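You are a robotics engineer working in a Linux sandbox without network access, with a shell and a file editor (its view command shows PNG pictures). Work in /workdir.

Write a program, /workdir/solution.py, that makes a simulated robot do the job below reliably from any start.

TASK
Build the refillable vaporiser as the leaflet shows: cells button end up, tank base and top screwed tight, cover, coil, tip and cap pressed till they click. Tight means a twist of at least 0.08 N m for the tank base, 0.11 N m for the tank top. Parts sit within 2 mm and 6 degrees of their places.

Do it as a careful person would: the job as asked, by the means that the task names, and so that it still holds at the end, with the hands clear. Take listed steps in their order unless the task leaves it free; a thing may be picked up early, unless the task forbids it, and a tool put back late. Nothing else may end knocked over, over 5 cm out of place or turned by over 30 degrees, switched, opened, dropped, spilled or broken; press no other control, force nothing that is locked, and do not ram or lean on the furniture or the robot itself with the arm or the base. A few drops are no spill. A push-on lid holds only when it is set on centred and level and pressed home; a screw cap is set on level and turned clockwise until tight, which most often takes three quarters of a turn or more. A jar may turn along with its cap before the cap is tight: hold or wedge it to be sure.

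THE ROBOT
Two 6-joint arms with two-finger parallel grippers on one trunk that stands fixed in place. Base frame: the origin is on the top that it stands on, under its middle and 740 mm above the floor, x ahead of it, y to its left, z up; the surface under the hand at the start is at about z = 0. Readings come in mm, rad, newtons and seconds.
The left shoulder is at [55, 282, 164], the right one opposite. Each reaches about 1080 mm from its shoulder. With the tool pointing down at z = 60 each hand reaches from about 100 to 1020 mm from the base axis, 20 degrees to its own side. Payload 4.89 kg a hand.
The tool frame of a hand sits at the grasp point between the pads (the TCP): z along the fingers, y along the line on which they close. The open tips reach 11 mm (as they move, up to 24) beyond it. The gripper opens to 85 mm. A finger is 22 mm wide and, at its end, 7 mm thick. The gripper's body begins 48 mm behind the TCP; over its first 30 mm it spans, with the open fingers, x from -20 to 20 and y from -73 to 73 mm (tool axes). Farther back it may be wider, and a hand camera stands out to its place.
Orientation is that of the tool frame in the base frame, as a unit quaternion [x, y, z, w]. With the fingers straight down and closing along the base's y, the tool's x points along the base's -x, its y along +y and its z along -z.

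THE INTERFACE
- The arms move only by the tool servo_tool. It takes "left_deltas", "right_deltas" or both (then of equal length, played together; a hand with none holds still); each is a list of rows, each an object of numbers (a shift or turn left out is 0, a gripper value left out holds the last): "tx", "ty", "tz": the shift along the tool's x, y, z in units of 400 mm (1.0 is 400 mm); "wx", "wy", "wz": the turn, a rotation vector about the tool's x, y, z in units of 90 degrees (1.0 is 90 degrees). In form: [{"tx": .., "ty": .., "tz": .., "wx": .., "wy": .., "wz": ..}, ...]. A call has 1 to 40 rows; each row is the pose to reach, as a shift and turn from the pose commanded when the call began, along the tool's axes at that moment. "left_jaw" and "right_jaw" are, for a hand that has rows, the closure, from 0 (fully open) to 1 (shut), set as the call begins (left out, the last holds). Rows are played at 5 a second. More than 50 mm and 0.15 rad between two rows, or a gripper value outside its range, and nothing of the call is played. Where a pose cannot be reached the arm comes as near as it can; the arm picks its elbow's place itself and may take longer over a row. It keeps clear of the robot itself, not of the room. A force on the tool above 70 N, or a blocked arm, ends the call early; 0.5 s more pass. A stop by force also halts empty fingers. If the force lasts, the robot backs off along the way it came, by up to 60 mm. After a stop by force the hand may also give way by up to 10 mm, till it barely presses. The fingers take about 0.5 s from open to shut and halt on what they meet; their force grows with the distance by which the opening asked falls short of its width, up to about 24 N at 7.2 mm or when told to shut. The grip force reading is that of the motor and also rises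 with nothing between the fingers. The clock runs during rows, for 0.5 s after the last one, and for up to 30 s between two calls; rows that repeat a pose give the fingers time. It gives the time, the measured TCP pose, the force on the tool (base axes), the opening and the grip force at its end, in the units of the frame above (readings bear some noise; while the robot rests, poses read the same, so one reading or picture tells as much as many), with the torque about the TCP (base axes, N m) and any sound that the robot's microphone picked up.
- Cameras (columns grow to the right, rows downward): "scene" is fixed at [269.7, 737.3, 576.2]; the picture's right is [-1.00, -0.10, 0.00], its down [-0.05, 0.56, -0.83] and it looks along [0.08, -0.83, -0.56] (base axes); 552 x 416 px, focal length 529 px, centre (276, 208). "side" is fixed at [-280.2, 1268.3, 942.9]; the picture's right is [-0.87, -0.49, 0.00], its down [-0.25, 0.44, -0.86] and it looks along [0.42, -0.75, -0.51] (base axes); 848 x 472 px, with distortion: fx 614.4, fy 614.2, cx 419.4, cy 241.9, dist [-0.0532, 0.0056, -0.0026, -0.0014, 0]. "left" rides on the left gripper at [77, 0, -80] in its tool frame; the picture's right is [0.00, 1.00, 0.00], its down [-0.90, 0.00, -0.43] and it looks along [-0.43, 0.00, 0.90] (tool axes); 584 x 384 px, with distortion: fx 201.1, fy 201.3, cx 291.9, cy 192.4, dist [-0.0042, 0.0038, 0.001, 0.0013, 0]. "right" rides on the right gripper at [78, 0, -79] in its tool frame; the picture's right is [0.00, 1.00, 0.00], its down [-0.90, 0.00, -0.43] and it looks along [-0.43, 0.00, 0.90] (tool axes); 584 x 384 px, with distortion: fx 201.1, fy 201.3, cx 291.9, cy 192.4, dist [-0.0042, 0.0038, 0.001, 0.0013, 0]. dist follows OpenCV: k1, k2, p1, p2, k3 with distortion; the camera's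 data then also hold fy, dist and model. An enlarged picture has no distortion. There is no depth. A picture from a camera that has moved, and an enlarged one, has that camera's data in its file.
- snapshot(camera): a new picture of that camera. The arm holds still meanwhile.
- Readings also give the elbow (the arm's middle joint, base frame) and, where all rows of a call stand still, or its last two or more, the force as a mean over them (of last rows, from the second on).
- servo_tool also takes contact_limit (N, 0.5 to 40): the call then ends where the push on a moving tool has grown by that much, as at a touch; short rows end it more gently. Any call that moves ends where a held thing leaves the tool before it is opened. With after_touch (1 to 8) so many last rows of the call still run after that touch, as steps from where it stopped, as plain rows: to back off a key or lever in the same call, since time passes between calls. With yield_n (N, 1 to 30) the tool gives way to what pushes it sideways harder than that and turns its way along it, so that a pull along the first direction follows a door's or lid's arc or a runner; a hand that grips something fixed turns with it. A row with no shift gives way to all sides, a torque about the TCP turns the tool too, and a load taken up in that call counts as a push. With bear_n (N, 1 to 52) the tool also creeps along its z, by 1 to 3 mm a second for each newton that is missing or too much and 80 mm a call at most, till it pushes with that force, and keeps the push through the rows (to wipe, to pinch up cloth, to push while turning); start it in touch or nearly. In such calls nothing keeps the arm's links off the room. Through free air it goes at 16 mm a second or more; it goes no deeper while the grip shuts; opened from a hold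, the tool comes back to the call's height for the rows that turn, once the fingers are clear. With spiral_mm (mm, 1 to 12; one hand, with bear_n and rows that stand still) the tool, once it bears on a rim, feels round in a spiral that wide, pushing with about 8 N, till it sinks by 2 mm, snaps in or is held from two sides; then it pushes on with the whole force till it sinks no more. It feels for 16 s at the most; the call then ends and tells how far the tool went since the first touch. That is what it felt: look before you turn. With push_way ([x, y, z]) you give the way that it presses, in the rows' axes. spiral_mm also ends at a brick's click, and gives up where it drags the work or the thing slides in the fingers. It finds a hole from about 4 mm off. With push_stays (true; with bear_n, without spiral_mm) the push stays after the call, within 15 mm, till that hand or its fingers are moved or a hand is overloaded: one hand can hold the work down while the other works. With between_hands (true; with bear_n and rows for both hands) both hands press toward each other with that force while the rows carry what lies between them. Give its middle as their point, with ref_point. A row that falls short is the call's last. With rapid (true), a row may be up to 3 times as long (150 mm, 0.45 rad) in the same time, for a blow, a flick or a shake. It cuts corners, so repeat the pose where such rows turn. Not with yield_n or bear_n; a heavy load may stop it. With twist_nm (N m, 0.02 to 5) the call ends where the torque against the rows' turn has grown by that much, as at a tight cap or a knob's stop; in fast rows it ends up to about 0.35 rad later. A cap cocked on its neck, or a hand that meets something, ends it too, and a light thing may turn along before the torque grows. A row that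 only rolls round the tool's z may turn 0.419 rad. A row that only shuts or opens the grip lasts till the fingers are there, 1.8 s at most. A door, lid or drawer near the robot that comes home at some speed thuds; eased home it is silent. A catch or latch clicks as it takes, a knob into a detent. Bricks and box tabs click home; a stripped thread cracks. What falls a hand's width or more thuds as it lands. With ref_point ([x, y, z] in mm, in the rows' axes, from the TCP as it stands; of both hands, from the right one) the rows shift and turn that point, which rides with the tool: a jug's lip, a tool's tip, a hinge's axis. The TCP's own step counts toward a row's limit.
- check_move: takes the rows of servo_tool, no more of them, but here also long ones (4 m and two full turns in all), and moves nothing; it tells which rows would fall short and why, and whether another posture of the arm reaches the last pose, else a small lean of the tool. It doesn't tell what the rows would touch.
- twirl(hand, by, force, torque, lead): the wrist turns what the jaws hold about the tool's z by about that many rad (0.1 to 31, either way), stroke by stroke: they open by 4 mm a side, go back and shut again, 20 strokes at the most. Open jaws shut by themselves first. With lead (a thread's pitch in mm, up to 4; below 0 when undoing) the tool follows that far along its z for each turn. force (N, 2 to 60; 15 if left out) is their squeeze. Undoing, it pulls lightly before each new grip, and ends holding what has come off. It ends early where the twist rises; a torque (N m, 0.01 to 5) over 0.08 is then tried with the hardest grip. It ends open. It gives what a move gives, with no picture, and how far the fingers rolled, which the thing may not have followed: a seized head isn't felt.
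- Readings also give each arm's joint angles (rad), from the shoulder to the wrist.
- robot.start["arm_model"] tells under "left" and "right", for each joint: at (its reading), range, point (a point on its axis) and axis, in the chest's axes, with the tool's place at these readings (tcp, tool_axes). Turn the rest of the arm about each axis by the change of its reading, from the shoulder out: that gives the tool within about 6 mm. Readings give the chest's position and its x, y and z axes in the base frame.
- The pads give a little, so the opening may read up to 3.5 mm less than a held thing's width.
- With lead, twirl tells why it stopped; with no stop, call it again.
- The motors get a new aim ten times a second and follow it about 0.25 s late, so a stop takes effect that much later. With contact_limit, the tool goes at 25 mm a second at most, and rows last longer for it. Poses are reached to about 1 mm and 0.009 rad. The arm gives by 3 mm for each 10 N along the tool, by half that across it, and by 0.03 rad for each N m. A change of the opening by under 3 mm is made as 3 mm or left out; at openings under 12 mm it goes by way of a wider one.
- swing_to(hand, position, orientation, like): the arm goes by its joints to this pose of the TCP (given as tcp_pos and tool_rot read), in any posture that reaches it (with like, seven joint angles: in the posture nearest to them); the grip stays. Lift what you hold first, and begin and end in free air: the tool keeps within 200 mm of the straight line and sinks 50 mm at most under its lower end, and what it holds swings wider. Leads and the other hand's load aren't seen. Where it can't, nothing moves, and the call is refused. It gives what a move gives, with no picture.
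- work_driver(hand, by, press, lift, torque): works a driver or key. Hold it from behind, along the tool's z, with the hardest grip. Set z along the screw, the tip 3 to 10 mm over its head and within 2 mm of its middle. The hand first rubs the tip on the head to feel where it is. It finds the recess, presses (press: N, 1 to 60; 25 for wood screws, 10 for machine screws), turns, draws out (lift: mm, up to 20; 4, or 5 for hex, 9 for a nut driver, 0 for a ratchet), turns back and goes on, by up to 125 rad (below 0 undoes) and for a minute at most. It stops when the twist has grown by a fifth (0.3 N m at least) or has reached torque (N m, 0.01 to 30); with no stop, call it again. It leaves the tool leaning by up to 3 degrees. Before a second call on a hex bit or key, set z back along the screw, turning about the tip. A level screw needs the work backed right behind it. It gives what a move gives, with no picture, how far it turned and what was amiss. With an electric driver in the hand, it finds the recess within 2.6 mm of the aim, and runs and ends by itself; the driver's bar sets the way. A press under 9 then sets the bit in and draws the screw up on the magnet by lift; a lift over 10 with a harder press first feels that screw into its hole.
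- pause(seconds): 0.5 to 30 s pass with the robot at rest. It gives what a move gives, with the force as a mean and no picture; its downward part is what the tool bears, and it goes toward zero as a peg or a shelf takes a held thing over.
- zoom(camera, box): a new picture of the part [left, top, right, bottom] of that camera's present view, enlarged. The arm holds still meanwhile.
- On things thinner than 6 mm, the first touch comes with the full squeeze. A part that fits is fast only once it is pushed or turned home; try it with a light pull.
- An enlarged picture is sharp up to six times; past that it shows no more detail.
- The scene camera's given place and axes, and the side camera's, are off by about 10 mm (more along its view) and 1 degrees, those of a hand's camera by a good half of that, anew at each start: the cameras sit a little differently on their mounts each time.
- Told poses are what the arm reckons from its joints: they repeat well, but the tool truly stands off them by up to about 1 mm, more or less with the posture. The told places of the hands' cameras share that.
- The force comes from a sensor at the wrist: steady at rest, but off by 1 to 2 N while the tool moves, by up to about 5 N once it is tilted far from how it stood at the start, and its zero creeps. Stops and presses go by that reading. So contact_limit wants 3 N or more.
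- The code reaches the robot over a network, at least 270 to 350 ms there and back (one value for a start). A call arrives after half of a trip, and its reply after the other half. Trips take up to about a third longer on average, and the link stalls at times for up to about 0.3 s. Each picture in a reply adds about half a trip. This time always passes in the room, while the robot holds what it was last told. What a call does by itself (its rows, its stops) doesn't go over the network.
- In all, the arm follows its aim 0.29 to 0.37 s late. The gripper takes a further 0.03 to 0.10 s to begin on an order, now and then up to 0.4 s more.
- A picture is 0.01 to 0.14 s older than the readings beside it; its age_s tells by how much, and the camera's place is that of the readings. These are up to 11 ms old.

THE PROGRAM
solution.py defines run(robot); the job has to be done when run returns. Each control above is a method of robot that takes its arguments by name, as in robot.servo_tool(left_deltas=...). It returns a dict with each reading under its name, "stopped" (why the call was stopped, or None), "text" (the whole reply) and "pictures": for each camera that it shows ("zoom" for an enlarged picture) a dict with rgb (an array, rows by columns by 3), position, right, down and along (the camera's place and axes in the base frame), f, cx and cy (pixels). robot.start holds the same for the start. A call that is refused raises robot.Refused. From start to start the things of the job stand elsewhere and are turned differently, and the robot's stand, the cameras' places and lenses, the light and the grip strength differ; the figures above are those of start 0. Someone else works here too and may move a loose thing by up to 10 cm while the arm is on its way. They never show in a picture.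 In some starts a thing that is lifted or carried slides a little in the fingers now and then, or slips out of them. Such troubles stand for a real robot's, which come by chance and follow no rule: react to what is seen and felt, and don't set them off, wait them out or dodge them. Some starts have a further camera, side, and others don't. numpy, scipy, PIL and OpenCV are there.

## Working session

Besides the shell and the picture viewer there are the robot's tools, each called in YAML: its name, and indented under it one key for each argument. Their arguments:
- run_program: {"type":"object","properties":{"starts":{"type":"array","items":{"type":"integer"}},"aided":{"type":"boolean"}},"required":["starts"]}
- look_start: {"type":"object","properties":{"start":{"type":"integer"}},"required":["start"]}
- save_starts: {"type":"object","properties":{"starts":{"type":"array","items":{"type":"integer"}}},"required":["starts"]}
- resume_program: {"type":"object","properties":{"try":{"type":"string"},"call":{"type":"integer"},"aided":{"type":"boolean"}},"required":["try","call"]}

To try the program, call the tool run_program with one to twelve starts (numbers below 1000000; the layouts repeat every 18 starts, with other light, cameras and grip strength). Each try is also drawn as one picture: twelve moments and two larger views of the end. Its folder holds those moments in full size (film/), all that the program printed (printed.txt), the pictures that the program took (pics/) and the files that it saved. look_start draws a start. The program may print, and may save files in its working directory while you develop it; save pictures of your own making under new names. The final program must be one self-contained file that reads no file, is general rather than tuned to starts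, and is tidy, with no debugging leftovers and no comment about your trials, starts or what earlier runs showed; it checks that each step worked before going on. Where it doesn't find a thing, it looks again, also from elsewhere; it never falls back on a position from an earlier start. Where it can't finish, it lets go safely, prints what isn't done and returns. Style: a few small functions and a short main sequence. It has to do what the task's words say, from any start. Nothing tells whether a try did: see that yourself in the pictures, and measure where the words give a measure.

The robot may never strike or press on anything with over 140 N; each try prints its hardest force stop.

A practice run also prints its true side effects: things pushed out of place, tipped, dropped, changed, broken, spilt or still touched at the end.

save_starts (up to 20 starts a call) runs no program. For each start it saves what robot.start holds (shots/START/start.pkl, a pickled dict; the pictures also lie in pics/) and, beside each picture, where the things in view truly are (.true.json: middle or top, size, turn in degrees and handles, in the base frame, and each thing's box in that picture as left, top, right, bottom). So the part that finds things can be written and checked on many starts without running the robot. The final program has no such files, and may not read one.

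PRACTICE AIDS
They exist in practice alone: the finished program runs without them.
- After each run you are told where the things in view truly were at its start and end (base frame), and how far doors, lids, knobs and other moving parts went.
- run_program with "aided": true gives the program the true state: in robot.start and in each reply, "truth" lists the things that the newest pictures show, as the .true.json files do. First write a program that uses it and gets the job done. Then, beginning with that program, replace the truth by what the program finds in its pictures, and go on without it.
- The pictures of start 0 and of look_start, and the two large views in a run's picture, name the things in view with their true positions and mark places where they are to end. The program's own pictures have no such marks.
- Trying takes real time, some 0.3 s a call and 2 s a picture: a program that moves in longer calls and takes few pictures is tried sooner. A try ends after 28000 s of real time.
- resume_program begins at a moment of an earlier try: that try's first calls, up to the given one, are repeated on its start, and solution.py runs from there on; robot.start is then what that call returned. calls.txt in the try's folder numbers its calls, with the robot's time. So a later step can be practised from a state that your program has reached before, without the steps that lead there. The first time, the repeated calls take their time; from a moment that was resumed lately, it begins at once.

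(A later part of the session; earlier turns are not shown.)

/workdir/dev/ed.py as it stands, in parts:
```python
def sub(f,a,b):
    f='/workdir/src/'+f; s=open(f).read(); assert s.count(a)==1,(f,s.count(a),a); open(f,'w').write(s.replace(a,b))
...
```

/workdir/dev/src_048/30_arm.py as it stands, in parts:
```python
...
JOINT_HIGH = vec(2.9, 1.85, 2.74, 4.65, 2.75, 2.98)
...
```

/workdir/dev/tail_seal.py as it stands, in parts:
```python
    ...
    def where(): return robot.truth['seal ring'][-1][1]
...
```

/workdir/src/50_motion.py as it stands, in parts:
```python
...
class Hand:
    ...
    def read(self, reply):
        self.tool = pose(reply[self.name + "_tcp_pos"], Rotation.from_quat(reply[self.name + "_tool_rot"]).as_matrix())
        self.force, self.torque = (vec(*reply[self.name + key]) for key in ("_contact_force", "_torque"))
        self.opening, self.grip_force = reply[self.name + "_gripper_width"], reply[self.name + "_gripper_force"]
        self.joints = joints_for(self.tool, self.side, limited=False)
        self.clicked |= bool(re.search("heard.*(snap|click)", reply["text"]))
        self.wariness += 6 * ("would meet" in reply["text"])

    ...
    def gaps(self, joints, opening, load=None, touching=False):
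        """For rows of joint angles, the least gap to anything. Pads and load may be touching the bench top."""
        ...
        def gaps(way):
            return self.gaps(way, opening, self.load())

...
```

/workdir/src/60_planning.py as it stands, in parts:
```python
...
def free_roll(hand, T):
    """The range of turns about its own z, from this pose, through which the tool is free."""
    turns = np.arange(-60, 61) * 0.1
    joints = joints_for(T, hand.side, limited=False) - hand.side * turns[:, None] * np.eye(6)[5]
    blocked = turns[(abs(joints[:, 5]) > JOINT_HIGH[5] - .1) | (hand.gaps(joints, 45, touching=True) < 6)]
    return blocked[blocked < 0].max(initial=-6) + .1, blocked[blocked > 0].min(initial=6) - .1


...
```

```bash
cd /workdir; python - <<'E'
exec(open('dev/ed.py').read())
sub('60_planning.py','''    blocked = turns[(abs(joints[:, 5]) > JOINT_HIGH[5] - .1) | (hand.gaps(joints, 45, touching=True) < 6)]
''','''    gaps = hand.gaps(joints, 45, touching=True)
    needed = np.where(turns > 0, 6, np.clip(gaps[60] - 1, 2, 6))        # the way back may be as narrow as it is here
    blocked = turns[(abs(joints[:, 5]) > JOINT_HIGH[5] - .1) | (gaps < needed)]
''')
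E
sed -n 912,1095p runs/048_start88/log.txt | grep -v "identify [^d]\|search\|jaw=85\|STILL\|SIGHT\|body" | cut -c1-175 | head -75
```

```text
  grasp building=True pitch 0>0 w 20.5 at [280.2 -39.7  27.4] yaw 30
INSPECT dust cap cpu 308
   #642 t1373 l9 jaw=45 p 345.7 -3.7 151.3 F 0.7 0.4 0.3 Tz -0.02 w 45.1 0.1 
   #644 t1376 l6 jaw=45 p 255.7 -55.3 124 F 0.7 0.3 -0.1 Tz -0.02 w 45.1 0.2 
  identify dust cap 0.58 [280.3 -39.9   0. ] yaw 0.0 z[0.0, 0.0, 1.0] (vs truth@645 [0.3 0.1 0. ] tilt 0 yaw -16.0)
  measure k[195, 196] dust cap 0:0.86 180:0.54 90:0.25 90:0.24 90:0.22 90:0.25 90:0.25 90:0.24 [280.2 -39.9   0. ] yaw 0.0 z[0.0, 0.0, 1.0] (vs truth@645 [0.2 0.1 0. ] tilt 0 
   #646 check_move every row is in reach
  grasp building=True pitch -0>0 w 20.5 at [280.2 -39.9  27.3] yaw 30
TAKE cpu 310
   #647 t1381 l6 jaw=32.5 p 280.3 -39.9 52 F 0.4 0.7 0.4 Tz -0.01 w 31.9 0.0 
  fit k[197] still_there dust cap borne 0.84 moved [-0.06 -0.17 -0.07] 0.0deg -> [280.2 -40.1  -0.1] yaw -0.0 z[-0.0, -0.0, 1.0] (vs truth@648 [ 0.2 -0.1 -0.1] tilt 0 yaw -16.
   #649 t1384 l6 contact=5 p 280 -39.7 27.2 F 0.8 0.5 0 Tz -0.01 w 31.9 0.1 
  fit k[198] still_there dust cap borne 0.90 moved [-0.19  0.04 -0.07] 0.0deg -> [280.  -39.9  -0.1] yaw -0.0 z[-0.0, -0.0, 1.0] (vs truth@650 [ 0.   0.1 -0.1] tilt 0 yaw -16.
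  fit k[199] sight_hold dust cap borne 0.91 moved [-0.09  0.12  0.4 ] 0.0deg -> [280.3 -39.7  -0.4] yaw -0.0 z[0.0, 0.0, 1.0] (vs truth@651 [ 0.3  0.3 -0.4] tilt 0 yaw -16.0)
  fit k[200] sight_hold dust cap borne 0.91 moved [-0.09  0.12 -0.1 ] 0.0deg -> [280.3 -39.7  -0.4] yaw -0.0 z[0.0, 0.0, 1.0] (vs truth@651 [ 0.3  0.3 -0.4] tilt 0 yaw -16.0)
   #652 t1386 l2 jaw=18 p 279.9 -39.7 27.3 F 0.6 0.5 0.6 Tz 0.01 w 18.7 0.9 
   #653 t1388 l4  p 280.8 -39.8 51.5 F 0.4 0.2 -0.3 Tz -0.02 w 18.5 0.7 
PRINT Setback: the dust cap has slipped out
   #654 t1390 l2 jaw=32.5 p 280.8 -39.8 51.4 F 0.6 0.4 -0.3 Tz -0.02 w 32.4 0.1 
   #655 t1392 l4  p 280.6 -39.8 91.6 F 0.8 0.2 -0.4 Tz -0.02 w 32.4 0.0 
FIND_PARTS cpu 311
  identify dust cap 0.67 [294.3 -64.3   0. ] yaw 0.0 z[0.0, 0.0, 1.0] (vs truth@653 [ 13.3 -24.3 -24. ] tilt 0 yaw -16.0)
   #691 t1462 l23 jaw=45 p 234.8 64.4 294.7 F 1.1 0.1 0.2 Tz -0.03 w 45.1 0.0 
   #693 t1464 l6 jaw=45 p 159 134.9 268 F 1.3 0.1 0.2 Tz -0.03 w 45.1 0.1 
   #695 t1484 l6 jaw=45 p 254.7 46.4 294.4 F 0.6 0.2 0 Tz 0.0 w 45.1 0.0 
  grasp building=True pitch -0>0 w 20.5 at [294.3 -64.3  27.3] yaw -75
INSPECT dust cap cpu 355
   #697 t1490 l10 jaw=45 p 312.3 -136.8 151.4 F 0.6 0.5 0.2 Tz 0.01 w 45.1 0.0 
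   #699 t1492 l5 jaw=45 p 285.6 -36 124.6 F 0.7 0 0.4 Tz -0.01 w 45.1 0.0 
  identify dust cap 0.52 [294.9 -65.1   0. ] yaw 0.0 z[0.0, 0.0, 1.0] (vs truth@653 [ 13.9 -25.1 -24. ] tilt 0 yaw -16.0)
  measure k[205, 206] dust cap 0:0.75 180:0.73 90:0.26 90:0.29 90:0.26 90:0.26 90:0.26 90:0.29 [294.8 -64.8   0. ] yaw 0.0 z[0.0, 0.0, 1.0] (vs truth@653 [ 13.8 -24.8 -24. ] t
   #701 check_move every row is in reach
  grasp building=True pitch -0>0 w 20.5 at [294.8 -64.8  27.3] yaw -90
TAKE cpu 358
   #702 t1497 l5 jaw=32.5 p 295.1 -64.4 52.1 F 0.6 0.4 0.6 Tz 0.01 w 32.4 0.2 
  fit k[207] still_there dust cap borne 0.69 moved [-0.28 -0.13  0.06] 0.0deg -> [294.5 -64.9   0.1] yaw 0.0 z[0.0, 0.0, 1.0] (vs truth@653 [ 13.5 -24.9 -23.9] tilt 0 yaw -16.
   #704 t1500 l6 contact=5 p 295.2 -64.6 27.3 F 0.4 0.4 0.4 Tz -0.02 w 32.4 0.1 
  fit k[208] still_there dust cap borne 0.72 moved [-0.37 -0.27  0.13] 0.0deg -> [294.4 -65.1   0.1] yaw 0.0 z[0.0, -0.0, 1.0] (vs truth@653 [ 13.4 -25.1 -23.9] tilt 0 yaw -16
  fit k[209] sight_hold dust cap borne 0.74 moved [ 0.04 -0.38 -0.43] 0.1deg -> [294.4 -64.8   0.4] yaw -0.0 z[0.0, 0.002, 1.0] (vs truth@653 [ 13.4 -24.8 -23.6] tilt 0 yaw -1
  fit k[210] sight_hold dust cap borne 0.74 moved [ 0.04 -0.38 -0.43] 0.1deg -> [294.4 -64.8   0.4] yaw -0.0 z[0.0, 0.002, 1.0] (vs truth@653 [ 13.4 -24.8 -23.6] tilt 0 yaw -1
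   #707 t1502 l2 jaw=18 p 295 -64.5 27.1 F 0.6 0.2 0.2 Tz 0.0 w 18.7 0.2 stopped in row 2 the held thing left the tool
   #708 t1504 l2 jaw=32.5 p 295 -64.5 27.2 F 0.6 0.1 -0.1 Tz 0.0 w 32.9 0.1 
PRINT Setback: the fingers missed the dust cap
   #709 t1506 l4  p 295.2 -64.4 67.6 F 0.8 -0.1 -0.4 Tz -0.01 w 32.9 0.0 
FIND_PARTS cpu 358
  identify dust cap 0.49 [294.6 -64.    0. ] yaw 0.0 z[0.0, 0.0, 1.0] (vs truth@744 [-0.4  0.   0. ] tilt 180 yaw 75.0)
   #745 t1571 l24 jaw=45 p 236.5 64.9 294.9 F 1.1 0.1 0.1 Tz -0.02 w 45.1 0.0 
   #747 t1574 l6 jaw=45 p 157.5 132.1 269 F 0.8 -0.2 0 Tz 0.01 w 45.1 0.0 
   #749 t1592 l6 jaw=45 p 255 46.1 295.1 F 0.3 0 -0.1 Tz -0.02 w 45.1 0.0 
  grasp building=True pitch -0>0 w 20.5 at [294.6 -64.   27.3] yaw -75
INSPECT dust cap cpu 395
   #751 t1597 l10 jaw=45 p 311.9 -135.9 151.2 F 1 0 0.2 Tz 0.02 w 45.1 0.1 
   #753 t1600 l5 jaw=45 p 285.6 -36.2 124.1 F 1 0.3 0 Tz 0.01 w 45.1 0.0 
  identify dust cap 0.50 [295.1 -64.5   0. ] yaw 0.0 z[0.0, 0.0, 1.0] (vs truth@754 [ 0.1 -0.5  0. ] tilt 180 yaw 75.0)
  measure k[215, 216] dust cap 0:0.68 180:0.76 90:0.28 90:0.26 90:0.25 90:0.30 90:0.23 90:0.23 [295.1 -64.3  14. ] yaw 180.0 z[0.0, 0.0, -1.0] (vs truth@754 [ 0.1 -0.3  0. ] t
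   #755 check_move every row is in reach
  grasp building=False pitch 35>-55 w 20.5 at [283.3 -69.2  25.3] yaw 22
TAKE cpu 399
   #756 t1609 l18 jaw=32.5 p 261.7 -78.1 52 F -0.2 -0.4 0.5 Tz 0.07 w 32.4 0.0 
  fit k[217] still_there dust cap borne 0.69 moved [ 0.05 -0.27 -0.11] 0.0deg -> [295.1 -64.6  13.9] yaw 180.0 z[0.0, -0.0, -1.0] (vs truth@757 [ 0.1 -0.6 -0.1] tilt 180 yaw 7
   #758 t1612 l7 contact=5 p 283.6 -69.3 25.4 F -0.5 -0.9 0.1 Tz 0.05 w 32.4 0.1 
  fit k[218] still_there dust cap borne 0.67 moved [ 0.04 -0.39 -0.21] 0.0deg -> [295.1 -64.7  13.8] yaw 180.0 z[0.0, -0.0, -1.0] (vs truth@759 [ 0.1 -0.7 -0.2] tilt 180 yaw 7
  fit k[219] sight_hold dust cap borne 0.69 moved [ 0.02 -0.4   0.35] 0.1deg -> [295.4 -64.6  13.7] yaw 180.0 z[0.001, 0.001, -1.0] (vs truth@760 [ 0.4 -0.6 -0.3] tilt 180 yaw
  fit k[220] sight_hold dust cap borne 0.70 moved [-0.27 -0.4  -0.06] 0.1deg -> [295.4 -64.6  13.7] yaw 180.0 z[0.001, 0.0, -1.0] (vs truth@760 [ 0.4 -0.6 -0.3] tilt 180 yaw 7
   #761 t1615 l2 jaw=18 p 283.3 -69.3 26 F -0.6 -0.3 3.1 Tz 0.07 w 17.3 3.2 
   #762 t1617 l5  p 261.5 -77.7 52.4 F 0.1 -0.4 -0.4 Tz 0.04 w 16.8 3.0 
PUT_DOWN cpu 400
   #763 t1625 l25  p 212.5 -47 52.7 F 2.4 1.4 1.4 Tz -0.14 w 16.8 2.7 
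  fit k[221] sight_hold dust cap borne 0.42 moved [ 0.89  0.36 -0.66] 0.3deg -> [204.3 -55.2  41. ] yaw 134.4 z[-0.709, -0.705, 0.003] (vs truth@764 [ 0.3 -0.2  1.1] tilt 90 y
  fit k[222] sight_hold dust cap borne 0.44 moved [-0.76  0.35  0.61] 0.8deg -> [204.2 -55.3  41.1] yaw 137.2 z[-0.709, -0.705, -0.017] (vs truth@764 [ 0.2 -0.3  1. ] tilt 90 
  slide 1.1
   #765 t1628 l7 contact=4 p 212.7 -47 29.8 F 1.6 1.5 1.4 Tz -0.05 w 16.8 3.1 
   #766 t1631 l15 contact=3 p 213 -46.3 23 F 1.6 1.2 2.3 Tz -0.11 w 16.8 3.1 stopped in row 10 changed by as much as was asked
   #767 t1632 l2 jaw=32.5 p 213 -46.3 23 F 1.7 1.4 1.6 Tz -0.09 w 32.9 0.0 
   #768 t1635 l6  p 236.2 -23.4 56.3 F 1.8 1.2 1 Tz -0.11 w 32.9 0.0 
```

```bash
cd /workdir; grep -h -A1 "jaw=18 " runs/04[0-8]*/log.txt | grep -o "jaw=18\| w [0-9.]* [0-9.]*" | tr '\n' ' ' | sed 's/jaw=18/\n/g' | sort -k3 -n | awk '{printf "%s/%s>%s/%s  ", $2,$3,$5,$6}'; echo; echo seal; grep -h -A1 "jaw=27.3 \|jaw=14.3 " runs/04[0-8]*/log.txt | grep -o "jaw=27.3\|jaw=14.3\| w [0-9.]* [0-9.]*" | tr '\n' ' ' | sed 's/jaw=[0-9.]*/\n/g' | sort -k3 -n | awk '{printf "%s/%s>%s/%s  ", $2,$3,$5,$6}'; echo; echo empty; grep -h "jaw=4[0-9] \|jaw=3[0-9.]* " runs/048*/log.txt | grep -o " w [0-9.]* [0-9.]*" | awk '{print $3}' | sort -n | uniq -c | head
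```

```text
/>/  18.7/0.2>32.9/0.1  18.7/0.9>18.5/0.7  18.9/1.1>18.9/1.6  18.4/1.2>18.4/1.1  18.5/1.2>18.5/1.7  18.5/1.4>18.5/1.7  18.9/1.4>18.9/1.4  18.5/1.5>18.5/1.4  18.7/1.6>18.5/1.2  18.4/1.7>18.4/1.4  18.8/1.7>18.8/2.4  18.4/2.0>18.4/1.4  18.9/2.0>18.4/1.5  18.7/2.1>18.5/1.9  18.8/2.1>18.8/1.8  18.3/2.2>18.3/2.3  18.4/2.2>18.4/2.0  18.4/2.2>18.4/2.1  18.5/2.2>18.5/2.0  18.7/2.2>18.7/1.9  17.6/2.4>17.6/2.4  18.5/2.5>18.5/2.3  17.6/2.7>17.6/3.3  17.6/3.0>17.6/2.9  16.3/3.1>16.3/3.0  16.8/3.2>16.8/3.6  17.3/3.2>16.8/3.0  17.3/3.2>17.3/2.9  16.8/3.6>16.8/3.7  17.2/3.6>17.2/3.4  16.8/3.7>16.8/3.9  17.2/4.3>17.2/4.6  17.3/4.4>17.3/4.2  17.0/4.6>17.0/4.2  28.3/28.7>28.3/28.2  26.8/31.8>26.8/31.1  26.9/35.3>26.9/35.1  26.9/37.2>26.9/37.3  26.8/38.8>26.8/39.5  28.5/38.9>28.5/38.2  26.8/39.5>26.8/39.6  26.9/39.8>26.9/40.4  28.3/41.6>28.3/41.7  
seal
/>/  27.3/0.0>41.2/0.1  28.3/2.3>28.3/2.5  28.5/2.3>28.5/3.2  28.4/2.7>28.4/2.7  28.3/2.9>28.3/3.1  28.5/2.9>28.5/2.8  28.3/3.0>28.3/2.5  28.4/3.0>28.4/3.1  28.4/3.1>28.4/3.5  28.3/3.2>28.3/2.8  28.4/3.2>28.4/3.0  28.5/3.2>28.5/4.9  28.3/3.3>28.3/2.6  28.3/3.3>28.3/3.3  28.4/3.4>28.4/3.3  28.5/3.4>28.5/3.4  28.5/3.5>28.5/3.6  28.3/3.6>28.3/3.0  28.5/3.6>28.5/3.6  28.3/3.8>28.3/3.2  28.5/3.8>28.5/3.0  28.5/3.8>28.5/3.4  28.5/3.9>28.5/3.4  28.6/3.9>28.6/4.3  28.8/4.0>28.8/4.4  28.3/4.2>28.3/4.6  28.3/4.2>28.3/5.6  28.3/4.5>28.3/3.7  28.4/4.5>28.4/5.2  28.5/4.5>28.5/3.8  28.5/4.5>28.5/4.4  28.6/4.5>28.6/4.6  28.3/4.6>28.3/5.0  28.8/4.9>28.8/4.1  28.3/5.0>28.3/4.3  28.4/5.5>28.4/5.6  
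empty
    394 0.0
    377 0.1
     47 0.2
      1 22.0
      1 22.5
      1 22.9
      1 23.7
      1 24.1
      1 24.9
      1 25.3
```

```bash
cd /workdir; wc -l src/*.py; cat dev/build.sh
```

```text
   89 src/10_geometry.py
  246 src/20_parts.py
   88 src/30_arm.py
  274 src/40_vision.py
   91 src/45_chart.py
  239 src/50_motion.py
  229 src/60_planning.py
  143 src/70_looking.py
  248 src/80_skills.py
   98 src/90_main.py
 1745 total
#!/bin/bash
# dev/build.sh [final]
cd /workdir
if [ "$1" = final ]; then cat src/*.py > solution.py; else
(cat src/*.py; echo; echo "DEV_WRAPPED = [n for n in 'find_parts tune_camera inspect sight_seat still_there seen_off sight_hold take put_down lay slip_in tamp screw tighten fasten recover make_room'.split() if n in globals()]"; cat dev/tail.py) > solution.py; fi
python -c "import ast;ast.parse(open('solution.py').read())" && wc -l solution.py
```

```bash
cd /workdir; cat src/10_geometry.py src/20_parts.py src/30_arm.py
```

```text
"""Builds the refillable vaporiser of the leaflet. Lengths are in mm, angles in rad."""
import copy
import itertools
import re
import time
from dataclasses import dataclass, field
from functools import cached_property

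import cv2
import numpy as np
from numpy.linalg import inv, norm
from scipy import ndimage
from scipy.optimize import least_squares
from scipy.spatial import cKDTree
from scipy.spatial.transform import Rotation

X, Y, Z = np.eye(3)
DEG = np.pi / 180


class Setback(Exception):
    """A step went wrong in a way that a new look and a new try may mend."""


# ------------------------------------------------------------------ geometry

def vec(*values):
    return np.array(values, float)


def unit(v):
    return v / (norm(v, axis=-1, keepdims=True) + 1e-12)


def turn(rotation_vector):
    return cv2.Rodrigues(np.asarray(rotation_vector, float))[0]


def rotation_vector(R):
    return Rotation.from_matrix(R).as_rotvec()


def angle_between(a, b):
    return np.arccos(np.clip(unit(a) @ unit(b), -1, 1))


def pose(place=(0, 0, 0), axes=np.eye(3)):
    T = np.eye(4)
    T[:3, :3], T[:3, 3] = axes, place
    return T


def carry(T, points):
    return points @ T[:3, :3].T + T[:3, 3]


def shifted(T, shift):
    return pose(shift) @ T


def turned(T, rotation, pivot):
    return pose(pivot, turn(rotation)) @ pose(-pivot) @ T


def heading(yaw, pitch=0.0):
    """Axes of a tool that points down and leans by pitch, its camera trailing."""
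    return turn(yaw * Z) @ turn(-pitch * Y) @ np.diag([-1.0, 1.0, -1.0])


def yaw_of(direction):
    return np.arctan2(direction[1], direction[0])


def circle(count):
    return np.arange(count) * 2 * np.pi / count


def thinned(rows, count):
    """At most so many of the rows, spread evenly but without a pattern."""
    return rows[(np.arange(count) * 0.618034 % 1 * len(rows)).astype(int)] if len(rows) > count else rows


def between(a, b, step, turn_step=0.13):
    """Poses on the straight way from a to b, without a."""
    shift, rotation = b[:3, 3] - a[:3, 3], rotation_vector(b[:3, :3] @ a[:3, :3].T)
    count = int(max(norm(shift) / step, norm(rotation) / turn_step)) + 1
    return [pose(a[:3, 3] + k * shift, turn(k * rotation) @ a[:3, :3]) for k in np.arange(1, count + 1) / count]


# --------------------------------------------------------------------- parts

class Turned:
    """A solid of revolution. Outside and bore are lists of (radius, height), from below upward."""

    def __init__(self, outside, bore=((0, 0),), at=(0, 0, 0), opaque=True):
        self.outside, self.bore, self.at, self.opaque = vec(*outside), vec(*bore), vec(*at), opaque

    def raised(self, shift):
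        return Turned(self.outside, self.bore, self.at + shift, self.opaque)

    def contains(self, points):
        p = points - self.at
        r, z = np.hypot(p[..., 0], p[..., 1]), p[..., 2]
        outer = np.interp(z, self.outside[:, 1], self.outside[:, 0], left=0, right=0)
        return (r < outer) & (r >= np.interp(z, self.bore[:, 1], self.bore[:, 0]))

    def lines(self, eye):
        """Its circles, and its flanks as seen from the eye, as lists of points."""
        found = []
        for r, z in np.vstack([self.outside, self.bore]):
            a = np.linspace(0, 2 * np.pi, int(6 * r) + 1)
            found.append(np.c_[r * np.cos(a), r * np.sin(a), np.full(len(a), z)])
        eye = eye - self.at
        for (r0, z0), (r1, z1) in zip(self.outside, self.outside[1:]):
            if z1 - z0 > 1.5 and r0 == r1 and r0 < norm(eye[:2]):
                for a in yaw_of(eye) + np.arccos(r0 / norm(eye[:2])) * vec(1, -1):
                    found.append(np.linspace(*(vec(r0 * np.cos(a), r0 * np.sin(a), z) for z in (z0, z1)), int(z1 - z0) + 1))
        return [line + self.at for line in found]

    def skin(self):
        heights = np.union1d(self.outside[:, 1], np.arange(self.outside[0, 1], self.outside[-1, 1], 3))
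        rings = np.vstack([self.outside, np.c_[np.interp(heights, self.outside[:, 1], self.outside[:, 0]), heights]])
        return self.at + vec(*[(r * np.cos(a), r * np.sin(a), z) for r, z in rings for a in circle(24)])


class Block:
    """A box between two corners."""
    opaque = True

    def __init__(self, low, high):
        self.low, self.high = vec(*low), vec(*high)

    def raised(self, shift):
        return Block(self.low + shift, self.high + shift)

    def contains(self, points):
        return ((points > self.low) & (points < self.high)).all(-1)

    def lines(self, eye):
        corners = np.unique(vec(*itertools.product(*zip(self.low, self.high))), axis=0)
        return [np.linspace(a, b, int(norm(a - b) / 1.5) + 2)
                for a, b in itertools.combinations(corners, 2) if (a != b).sum() == 1]

    def skin(self):
        grid = vec(*itertools.product(*(np.linspace(a, b, int((b - a) / 3) + 2) for a, b in zip(self.low, self.high))))
        return grid[~self.contains(grid)]


def ring(inner, outer, height, chamfer):
    return Turned([(outer - chamfer, 0), (outer, chamfer), (outer, height - chamfer), (outer - chamfer, height)],
                  [(inner + chamfer, 0), (inner, chamfer), (inner, height - chamfer), (inner + chamfer, height)])


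class Mark:
    """The rim of a hole in a block: a circle, or a slot where it is stretched along x."""
    opaque = False

    def __init__(self, radius, at, stretch=0.0):
        self.radius, self.at, self.stretch = radius, vec(*at), stretch

    def raised(self, shift):
        return Mark(self.radius, self.at + shift, self.stretch)

    def contains(self, points):
        return np.zeros(points.shape[:-1], bool)

    def lines(self, eye):
        a = np.linspace(-np.pi / 2, np.pi / 2, int(3 * self.radius) + 1)
        half = np.c_[self.stretch + self.radius * np.cos(a), self.radius * np.sin(a), 0 * a]
        half = np.vstack([half, np.linspace(half[-1], -half[0], int(2 * self.stretch) + 1)[1:]])
        return [self.at + half, self.at - half]

    def skin(self):
        return np.zeros((0, 3))


def outline(pieces, eye, screens=()):
    """The edge points of a shape that the eye can see, and their directions."""
    lines = [line for piece in pieces for line in piece.lines(eye) if len(line) > 1]
    points = np.vstack([(line[1:] + line[:-1]) / 2 for line in lines])
    ways = unit(np.vstack([np.diff(line, axis=0) for line in lines]))
    rays = points[:, None] + unit(eye - points)[:, None] * np.geomspace(0.5, 120, 34)[:, None]
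    hidden = np.zeros(len(points), bool)
    for piece, into in [(piece, np.eye(4)) for piece in pieces] + list(screens):
        if piece.opaque:
            hidden |= piece.contains(carry(into, rays)).any(1)
    return points[~hidden], ways[~hidden]


@dataclass(eq=False)
class Part:
    """A part of the kit. Its frame lies at the middle of its foot, z up as it is built in."""
    name: str
    pieces: list
    colour: str
    seat: tuple = (0, 0, 0)         # where its foot ends, in the body's frame
    width: float = 0                # between the pads
    grip: float = 0                 # height of the fingertips over its foot
    squeeze: float = 9              # by how much the jaws are asked to undercut the width
    slack: float = 3                # how far over its seat it may rest once it has entered
    tamp: float = 0                 # the jaws' opening for pressing it down
    clicks: bool = False
    twist: float = 0                # N m to screw it to
    tilts: tuple = (0, 90, 180)     # degrees, at which it can rest on the bench
    post: float = 0                 # height of the post that it is stored on
    flat: float = 0                 # the width to which the jaws squash it where no post keeps it round
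    rim: float = 0                  # height over its seat of a rim on which it tends to hang
    patches: tuple = ()             # (colour, block) where it has another colour
    place: np.ndarray = None        # its pose on the bench, once it is found
    measured: bool = False          # whether that pose is from a close look
    brought: bool = False           # whether it has been carried to its seat
    laid: bool = False              # whether it lies on its seat
    mistaken: list = field(default_factory=list)        # places where it seemed to be and wasn't
    landings: list = field(default_factory=list)        # places where it has been set down
    balked: list = field(default_factory=list)          # poses of the tool in which taking it led to nothing

    def __post_init__(self):
        self.skin = np.vstack([piece.skin() for piece in self.pieces])
        self.height = self.skin[:, 2].max()
        self.middle = Z * self.height / 2
        self.size = norm(self.skin - self.middle, axis=1).max()
        self.round = not isinstance(self.pieces[0], Block)
        self.seat = vec(*self.seat)
        self.headings = 24 if self.seat[0] == STACK else 2      # at which the fingers can bring it to its seat
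        self.silhouettes = {}

    def absorb(self, part):
        self.pieces = self.pieces + [piece.raised(part.seat) for piece in part.pieces]
        self.__post_init__()

    def contains(self, points):
        return np.any([piece.contains(points) for piece in self.pieces], 0)

    def gripped_at(self):
        return (self.grip + fingertip(self.width)) * Z

    def girth(self):
        """Points a millimetre apart on its axis, or on that of its first block, where it is widest."""
        first = self.pieces[0]
        if not self.round:
            return (first.low + first.high) * (.5, .5, 0) + np.arange(first.high[2])[:, None] * Z
        widest = first.outside[first.outside[:, 0] == first.outside[:, 0].max(), 1]
        return np.arange(widest.min(), widest.max() + .1)[:, None] * Z

    def untried(self, tool):
        return all(norm((tool - T)[:3, 3]) > 10 or norm((tool - T)[:3, :3]) > .3 for T in self.balked)

    def top(self):
        return carry(self.place, self.skin)[:, 2].max()

    def outposts(self, T):
        """A few points of its skin, at the pose T."""
        return carry(T, thinned(self.skin, 40))

    def resting(self, spot, axes, level=0.0):
        """Its pose with these axes and its middle over the spot."""
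        T = pose(vec(*spot[:2], 0) - axes @ self.middle, axes)
        return shifted(T, (level - carry(T, self.skin)[:, 2].min()) * Z)

    def rests(self, spot):
        """The ways in which it may rest at a spot."""
        ways = [(0, 0, self.post)] * (self.post > 0)
        for tilt in self.tilts:
            count = 1 if self.round and tilt % 180 == 0 else 12 if self.size < 30 else 24
            ways += [(yaw, tilt * DEG, 0) for yaw in circle(count)]
        hinge = Y if self.round else X
        return [self.resting(spot, turn(yaw * Z) @ turn(tilt * hinge), level) for yaw, tilt, level in ways]

    def looks(self, eye, main_colour):
        """For each colour that the eye should see on it, that colour's weight and points; and points just beside it."""
        yaw = yaw_of(eye)
        key = round(angle_between(eye - self.middle, Z), 1), 0 if self.round else round(yaw * 6) / 6, main_colour
        if key not in self.silhouettes:
            self.silhouettes[key] = self.silhouette(turn(key[1] * Z) @ turn(key[0] * Y), main_colour)
        groups, beside = self.silhouettes[key]
        spin = turn((key[1] - yaw) * self.round * Z)
        return [(colour, weight, group @ spin) for colour, weight, group in groups], beside @ spin

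    def silhouette(self, axes, main_colour):
        steps = np.linspace(-1.25, 1.25, 41) * self.size
        plane = steps[:, None, None] * axes[:, 0] + steps[:, None] * axes[:, 1]
        depths = np.linspace(-self.size, self.size, 60)[:, None]
        rays = self.middle + plane[:, :, None] + unit(plane - 260 * axes[:, 2])[:, :, None] * depths
        inside = self.contains(rays)
        hit = inside.any(2)
        points = rays[hit][np.arange(hit.sum()), inside[hit].argmax(1)]
        colours = np.full(len(points), main_colour, object)
        for colour, block in self.patches if main_colour == self.colour else ():
            colours[block.contains(points)] = colour
        groups = [(colour, np.sqrt(count), thinned(points[colours == colour], 40))
                  for colour in sorted(set(colours) - {None}) if (count := (colours == colour).sum()) > 3]
        beside = ndimage.binary_dilation(hit, iterations=3) & ~ndimage.binary_dilation(hit, iterations=2)
        return groups, thinned(self.middle + plane[beside], 40)


def band(colour, low, high):
    return colour, Block((-50, -50, low), (50, 50, high))


BAYS, STACK = (-28.0, -4.5), 25.8


def make_kit():
    """The body, and the other parts in the leaflet's order."""
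    body = [Block((-42, -16, 0), (9, 16, 60)), Block((9.6, -16, 0), (42, 16, 76)),
            Mark(11, (STACK, 0, 76)), Mark(5.1, (STACK, 0, 76))] + [Mark(10.5, (x, 0, 60)) for x in BAYS]
    cell = [Turned([(8.3, 0), (9, .7), (9, 53.5), (9, 59.5), (9, 63.2), (8.3, 64), (7, 64), (4, 64), (4, 65)])]
    cover = [Block((-25.4, -16, 0), (25.4, 16, 14.5)), Block((-24.5, -15.1, 15.4), (24.5, 15.1, 15.4)),
             Mark(11, (0, 0, 0), stretch=11.8)]
    base = [Turned([(2.4, 0), (3.1, .7), (3.1, 4.5), (15, 4.5), (15, 14), (14.5, 14.5), (12.5, 14.5), (12.5, 21.1),
                    (11.4, 21.5), (11.4, 29.6), (10.5, 30.5)], [(0, 19), (6.2, 19), (6.2, 29.4), (7.3, 30.5)])]
    coil = [Turned([(5.2, 0), (6, .8), (6, 3.3), (6, 4.3), (6, 7), (6, 26), (5.1, 27)], [(0, 20), (3.1, 20), (3.1, 27)])]
    tube = [Turned([(14, 0), (14, 26)], [(11.6, 0), (11.6, 26)], opaque=False)]
    top = [Turned([(9, 0), (9, 8.5), (11.4, 8.5), (11.4, 12), (15, 12), (15, 23.4), (14.4, 24)],
                  [(7.2, 0), (6.2, 1), (6.2, 9), (0, 9), (0, 17), (5.2, 17), (5.2, 22.9), (6.3, 24)])]
    tip = [Turned([(4.3, 0), (5, .7), (5, 6), (7.5, 6), (7.5, 21.2), (6.7, 22)], [(2.6, 0), (2.6, 21.1), (3.5, 22)])]
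    cap = [Turned([(10.25, 0), (10.25, 12.6), (8.8, 14)], [(7.8, 0), (7.8, 12), (0, 12)])]
    cells = [Part(name, cell, "green", (x, 0, 6.3), 18, 55, patches=[band("dark", 53.5, 59.5), band(None, 62, 66)])
             for name, x in zip(("first cell", "second cell"), BAYS)]
    return [
        Part("body", body, "dark", tilts=(0,), patches=[("red", Block((-50, -50, -1), (9, 50, 60))), band(None, 76.5, 200)]),
        *cells,
        Part("cover", cover, "dark", (-16.5, 0, 60), 32, 4, slack=4, clicks=True),
        Part("tank base", base, "grey", (STACK, 0, 71.5), 25, 15.5, slack=6, twist=.15, tilts=(0, 21, 90, 103, 180),
             patches=[band("yellow", -1, 4.4)]),
        Part("air ring", [ring(12.8, 15.3, 7, .5)], "yellow", (STACK, 0, 86), 30.6, 1.2, tamp=26.5, tilts=(0,), post=14),
        Part("coil", coil, "grey", (STACK, 0, 92), 12, 13, slack=4, clicks=True, patches=[band("yellow", -1, 7)]),
        Part("seal ring", [ring(11.6, 14.4, 3.6, .9)], "orange", (STACK, 0, 93), 28.8, -.5, squeeze=1.5, slack=4,
             tamp=17, tilts=(0,), post=14, flat=15.8, rim=9),
        Part("tube", tube, "glass", (STACK, 0, 96.6), 28, 12, tamp=20, tilts=(0, 90), patches=[band("table", -1, 25)]),
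        Part("tank top", top, "dark", (STACK, 0, 111), 30, 13, slack=7, twist=.17, tilts=(0, 63, 90, 180)),
        Part("drip tip", tip, "grey", (STACK, 0, 129), 15, 9, slack=4, clicks=True),
        Part("dust cap", cap, "yellow", (STACK, 0, 140), 20.5, 3, squeeze=2.5, slack=6, clicks=True)]


# ------------------------------------------------------- the arms' geometry

SHOULDER = vec(60, -420, 164)
JOINT_LOW = vec(-2.9, -1.55, 0.25, -1.05, 0.35, -2.98)
JOINT_HIGH = vec(2.9, 1.85, 2.74, 4.65, 2.75, 2.98)
POLE = vec(*[(-0.25 * (z - 90), 0, z, 26) for z in range(110, 1000, 25)])        # spheres: x, y, z, radius
STAND = vec((0, 0, 15, 58), (0, 0, 55, 45), (60, -420, 0, 76), (60, 420, 0, 76), *POLE,
            *[(x, 0, 88, 30) for x in range(-110, 51, 20)])


def arm_spheres(joints, side):
    """For rows of joint angles: spheres (x, y, z, radius) that fill the arm, and the tool's poses."""
    pan, lift, elbow, wrist, bend, roll = (angle[:, None] for angle in np.atleast_2d(joints).T)
    out, inward = np.cos(pan) * X + np.sin(pan) * Y, np.cos(pan) * Y - np.sin(pan) * X
    droop = lift + elbow - wrist
    link = np.cos(droop) * out - np.sin(droop) * Z
    along = np.sin(bend) * np.cross(inward, link) + np.cos(bend) * inward
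    across = -np.cos(roll) * link - np.sin(roll) * np.cross(along, link)
    upper = 425 * (np.sin(lift) * out + np.cos(lift) * Z)
    fore = 392 * (np.sin(lift + elbow) * out + np.cos(lift + elbow) * Z)
    knee = SHOULDER + 7 * inward + upper
    hub = knee + fore + 127 * inward + 100 * link
    spheres = ([(SHOULDER + k * inward, 66) for k in (0, 70, 140)] + [(SHOULDER - 90 * Z + 0 * out, 64)]
               + [(SHOULDER + 138 * inward + k * upper, 56) for k in np.arange(1, 8) / 8]
               + [(knee + k * inward, 61) for k in (5, 70, 135)] + [(knee + k * fore, 45) for k in np.arange(1, 9) / 9]
               + [(knee + fore + k * inward, 47) for k in (-15, 35, 85, 130)] + [(hub - k * link, 47) for k in (50, 120)]
               + [(hub + k * along, 46) for k in (-15, 35, 85)])
    mirror = vec(1, -side, 1)
    tool = np.tile(np.eye(4), (len(out), 1, 1))
    tool[:, :3, 0], tool[:, :3, 2], tool[:, :3, 3] = across * mirror, along * mirror, (hub + 242 * along) * mirror
    tool[:, :3, 1] = np.cross(tool[:, :3, 2], tool[:, :3, 0])
    return np.stack([np.c_[at * mirror, np.full(len(out), r)] for at, r in spheres], 1), tool


def joints_for(tool, side, limited=True):
    """The joint angles (elbow up) for a pose of the tool, or None."""
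    mirror = vec(1, -side, 1)
    across, along = tool[:3, 0] * mirror, tool[:3, 2] * mirror
    hub = tool[:3, 3] * mirror - 242 * along - SHOULDER
    reach = np.sqrt(max(hub[0] ** 2 + hub[1] ** 2 - 134 ** 2, 0))
    pan = yaw_of(hub) - np.arctan2(134, reach)
    out, inward = vec(np.cos(pan), np.sin(pan), 0), vec(-np.sin(pan), np.cos(pan), 0)
    droop = np.arctan2(-along @ out, -along[2])
    link = np.cos(droop) * out - np.sin(droop) * Z
    far, high = reach - 100 * np.cos(droop), hub[2] + 100 * np.sin(droop)
    elbow = np.arccos(np.clip((far ** 2 + high ** 2 - 425 ** 2 - 392 ** 2) / (2 * 425 * 392), -1, 1))
    lift = np.arctan2(far, high) - np.arctan2(392 * np.sin(elbow), 425 + 392 * np.cos(elbow))
    roll = np.arctan2(-across @ np.cross(along, link), -across @ link)
    joints = vec(pan, lift, elbow, lift + elbow - droop, angle_between(along, inward), roll)
    return joints if not limited or (reach > 60 and (joints > JOINT_LOW).all() and (joints < JOINT_HIGH).all()) else None


def fingertip(opening):
    """How far the fingertips reach beyond the grasp point."""
    return np.sqrt(57.5 ** 2 - (opening / 2 - 5.7) ** 2) - 33


def pad_spheres(opening):
    return vec(*[(x, side * (opening / 2 + 3.4), fingertip(opening) - back, 3.8)
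                 for x in (-7.5, -2.5, 2.5, 7.5) for side in (-1, 1) for back in (3.5, 9, 15, 24, 33)])


def hand_spheres(opening):
    """Camera, palm, housing and finger links, in the tool's frame."""
    y, z = opening / 2, fingertip(opening)
    half = ([(0, 25, -68, 24), (0, 54, -84, 22), (-44, 6, -93, 18), (-44, 6, -117, 18)]
            + [(x, y + 10, z - back, 6) for x in (-3, 3) for back in (19, 27, 35)]
            + [(0, y + 16 + k * (40 - y), z - 48 - k * (z + 16), 16) for k in (0, .33, .67, 1)]
            + [(x, y + 8, z - 52, 13) for x in (-8, 8)])
    return vec((83, 0, -92, 33), (50, 0, -125, 18), (0, 0, -120, 44), (0, 0, -88, 40),
               *half, *[(x, -y, z, r) for x, y, z, r in half])


def finger_blocks(opening):
    y, z = opening / 2, fingertip(opening)
    return [Block((-11.5, low, -60), (11.5, low + 12, z + .5)) for low in (y - .3, -y - 11.7)]


def spheres_at(tools, spheres):
    places = np.einsum("nij,kj->nki", tools[:, :3, :3], spheres[:, :3]) + tools[:, None, :3, 3]
    return np.dstack([places, np.broadcast_to(spheres[:, 3], places.shape[:2])])


def gap_between(a, b):
    """The least gap between two sets of spheres, for each row."""
    return (norm(a[..., :, None, :3] - b[..., None, :, :3], axis=-1) - a[..., :, None, 3] - b[..., None, :, 3]).min((-1, -2))
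```

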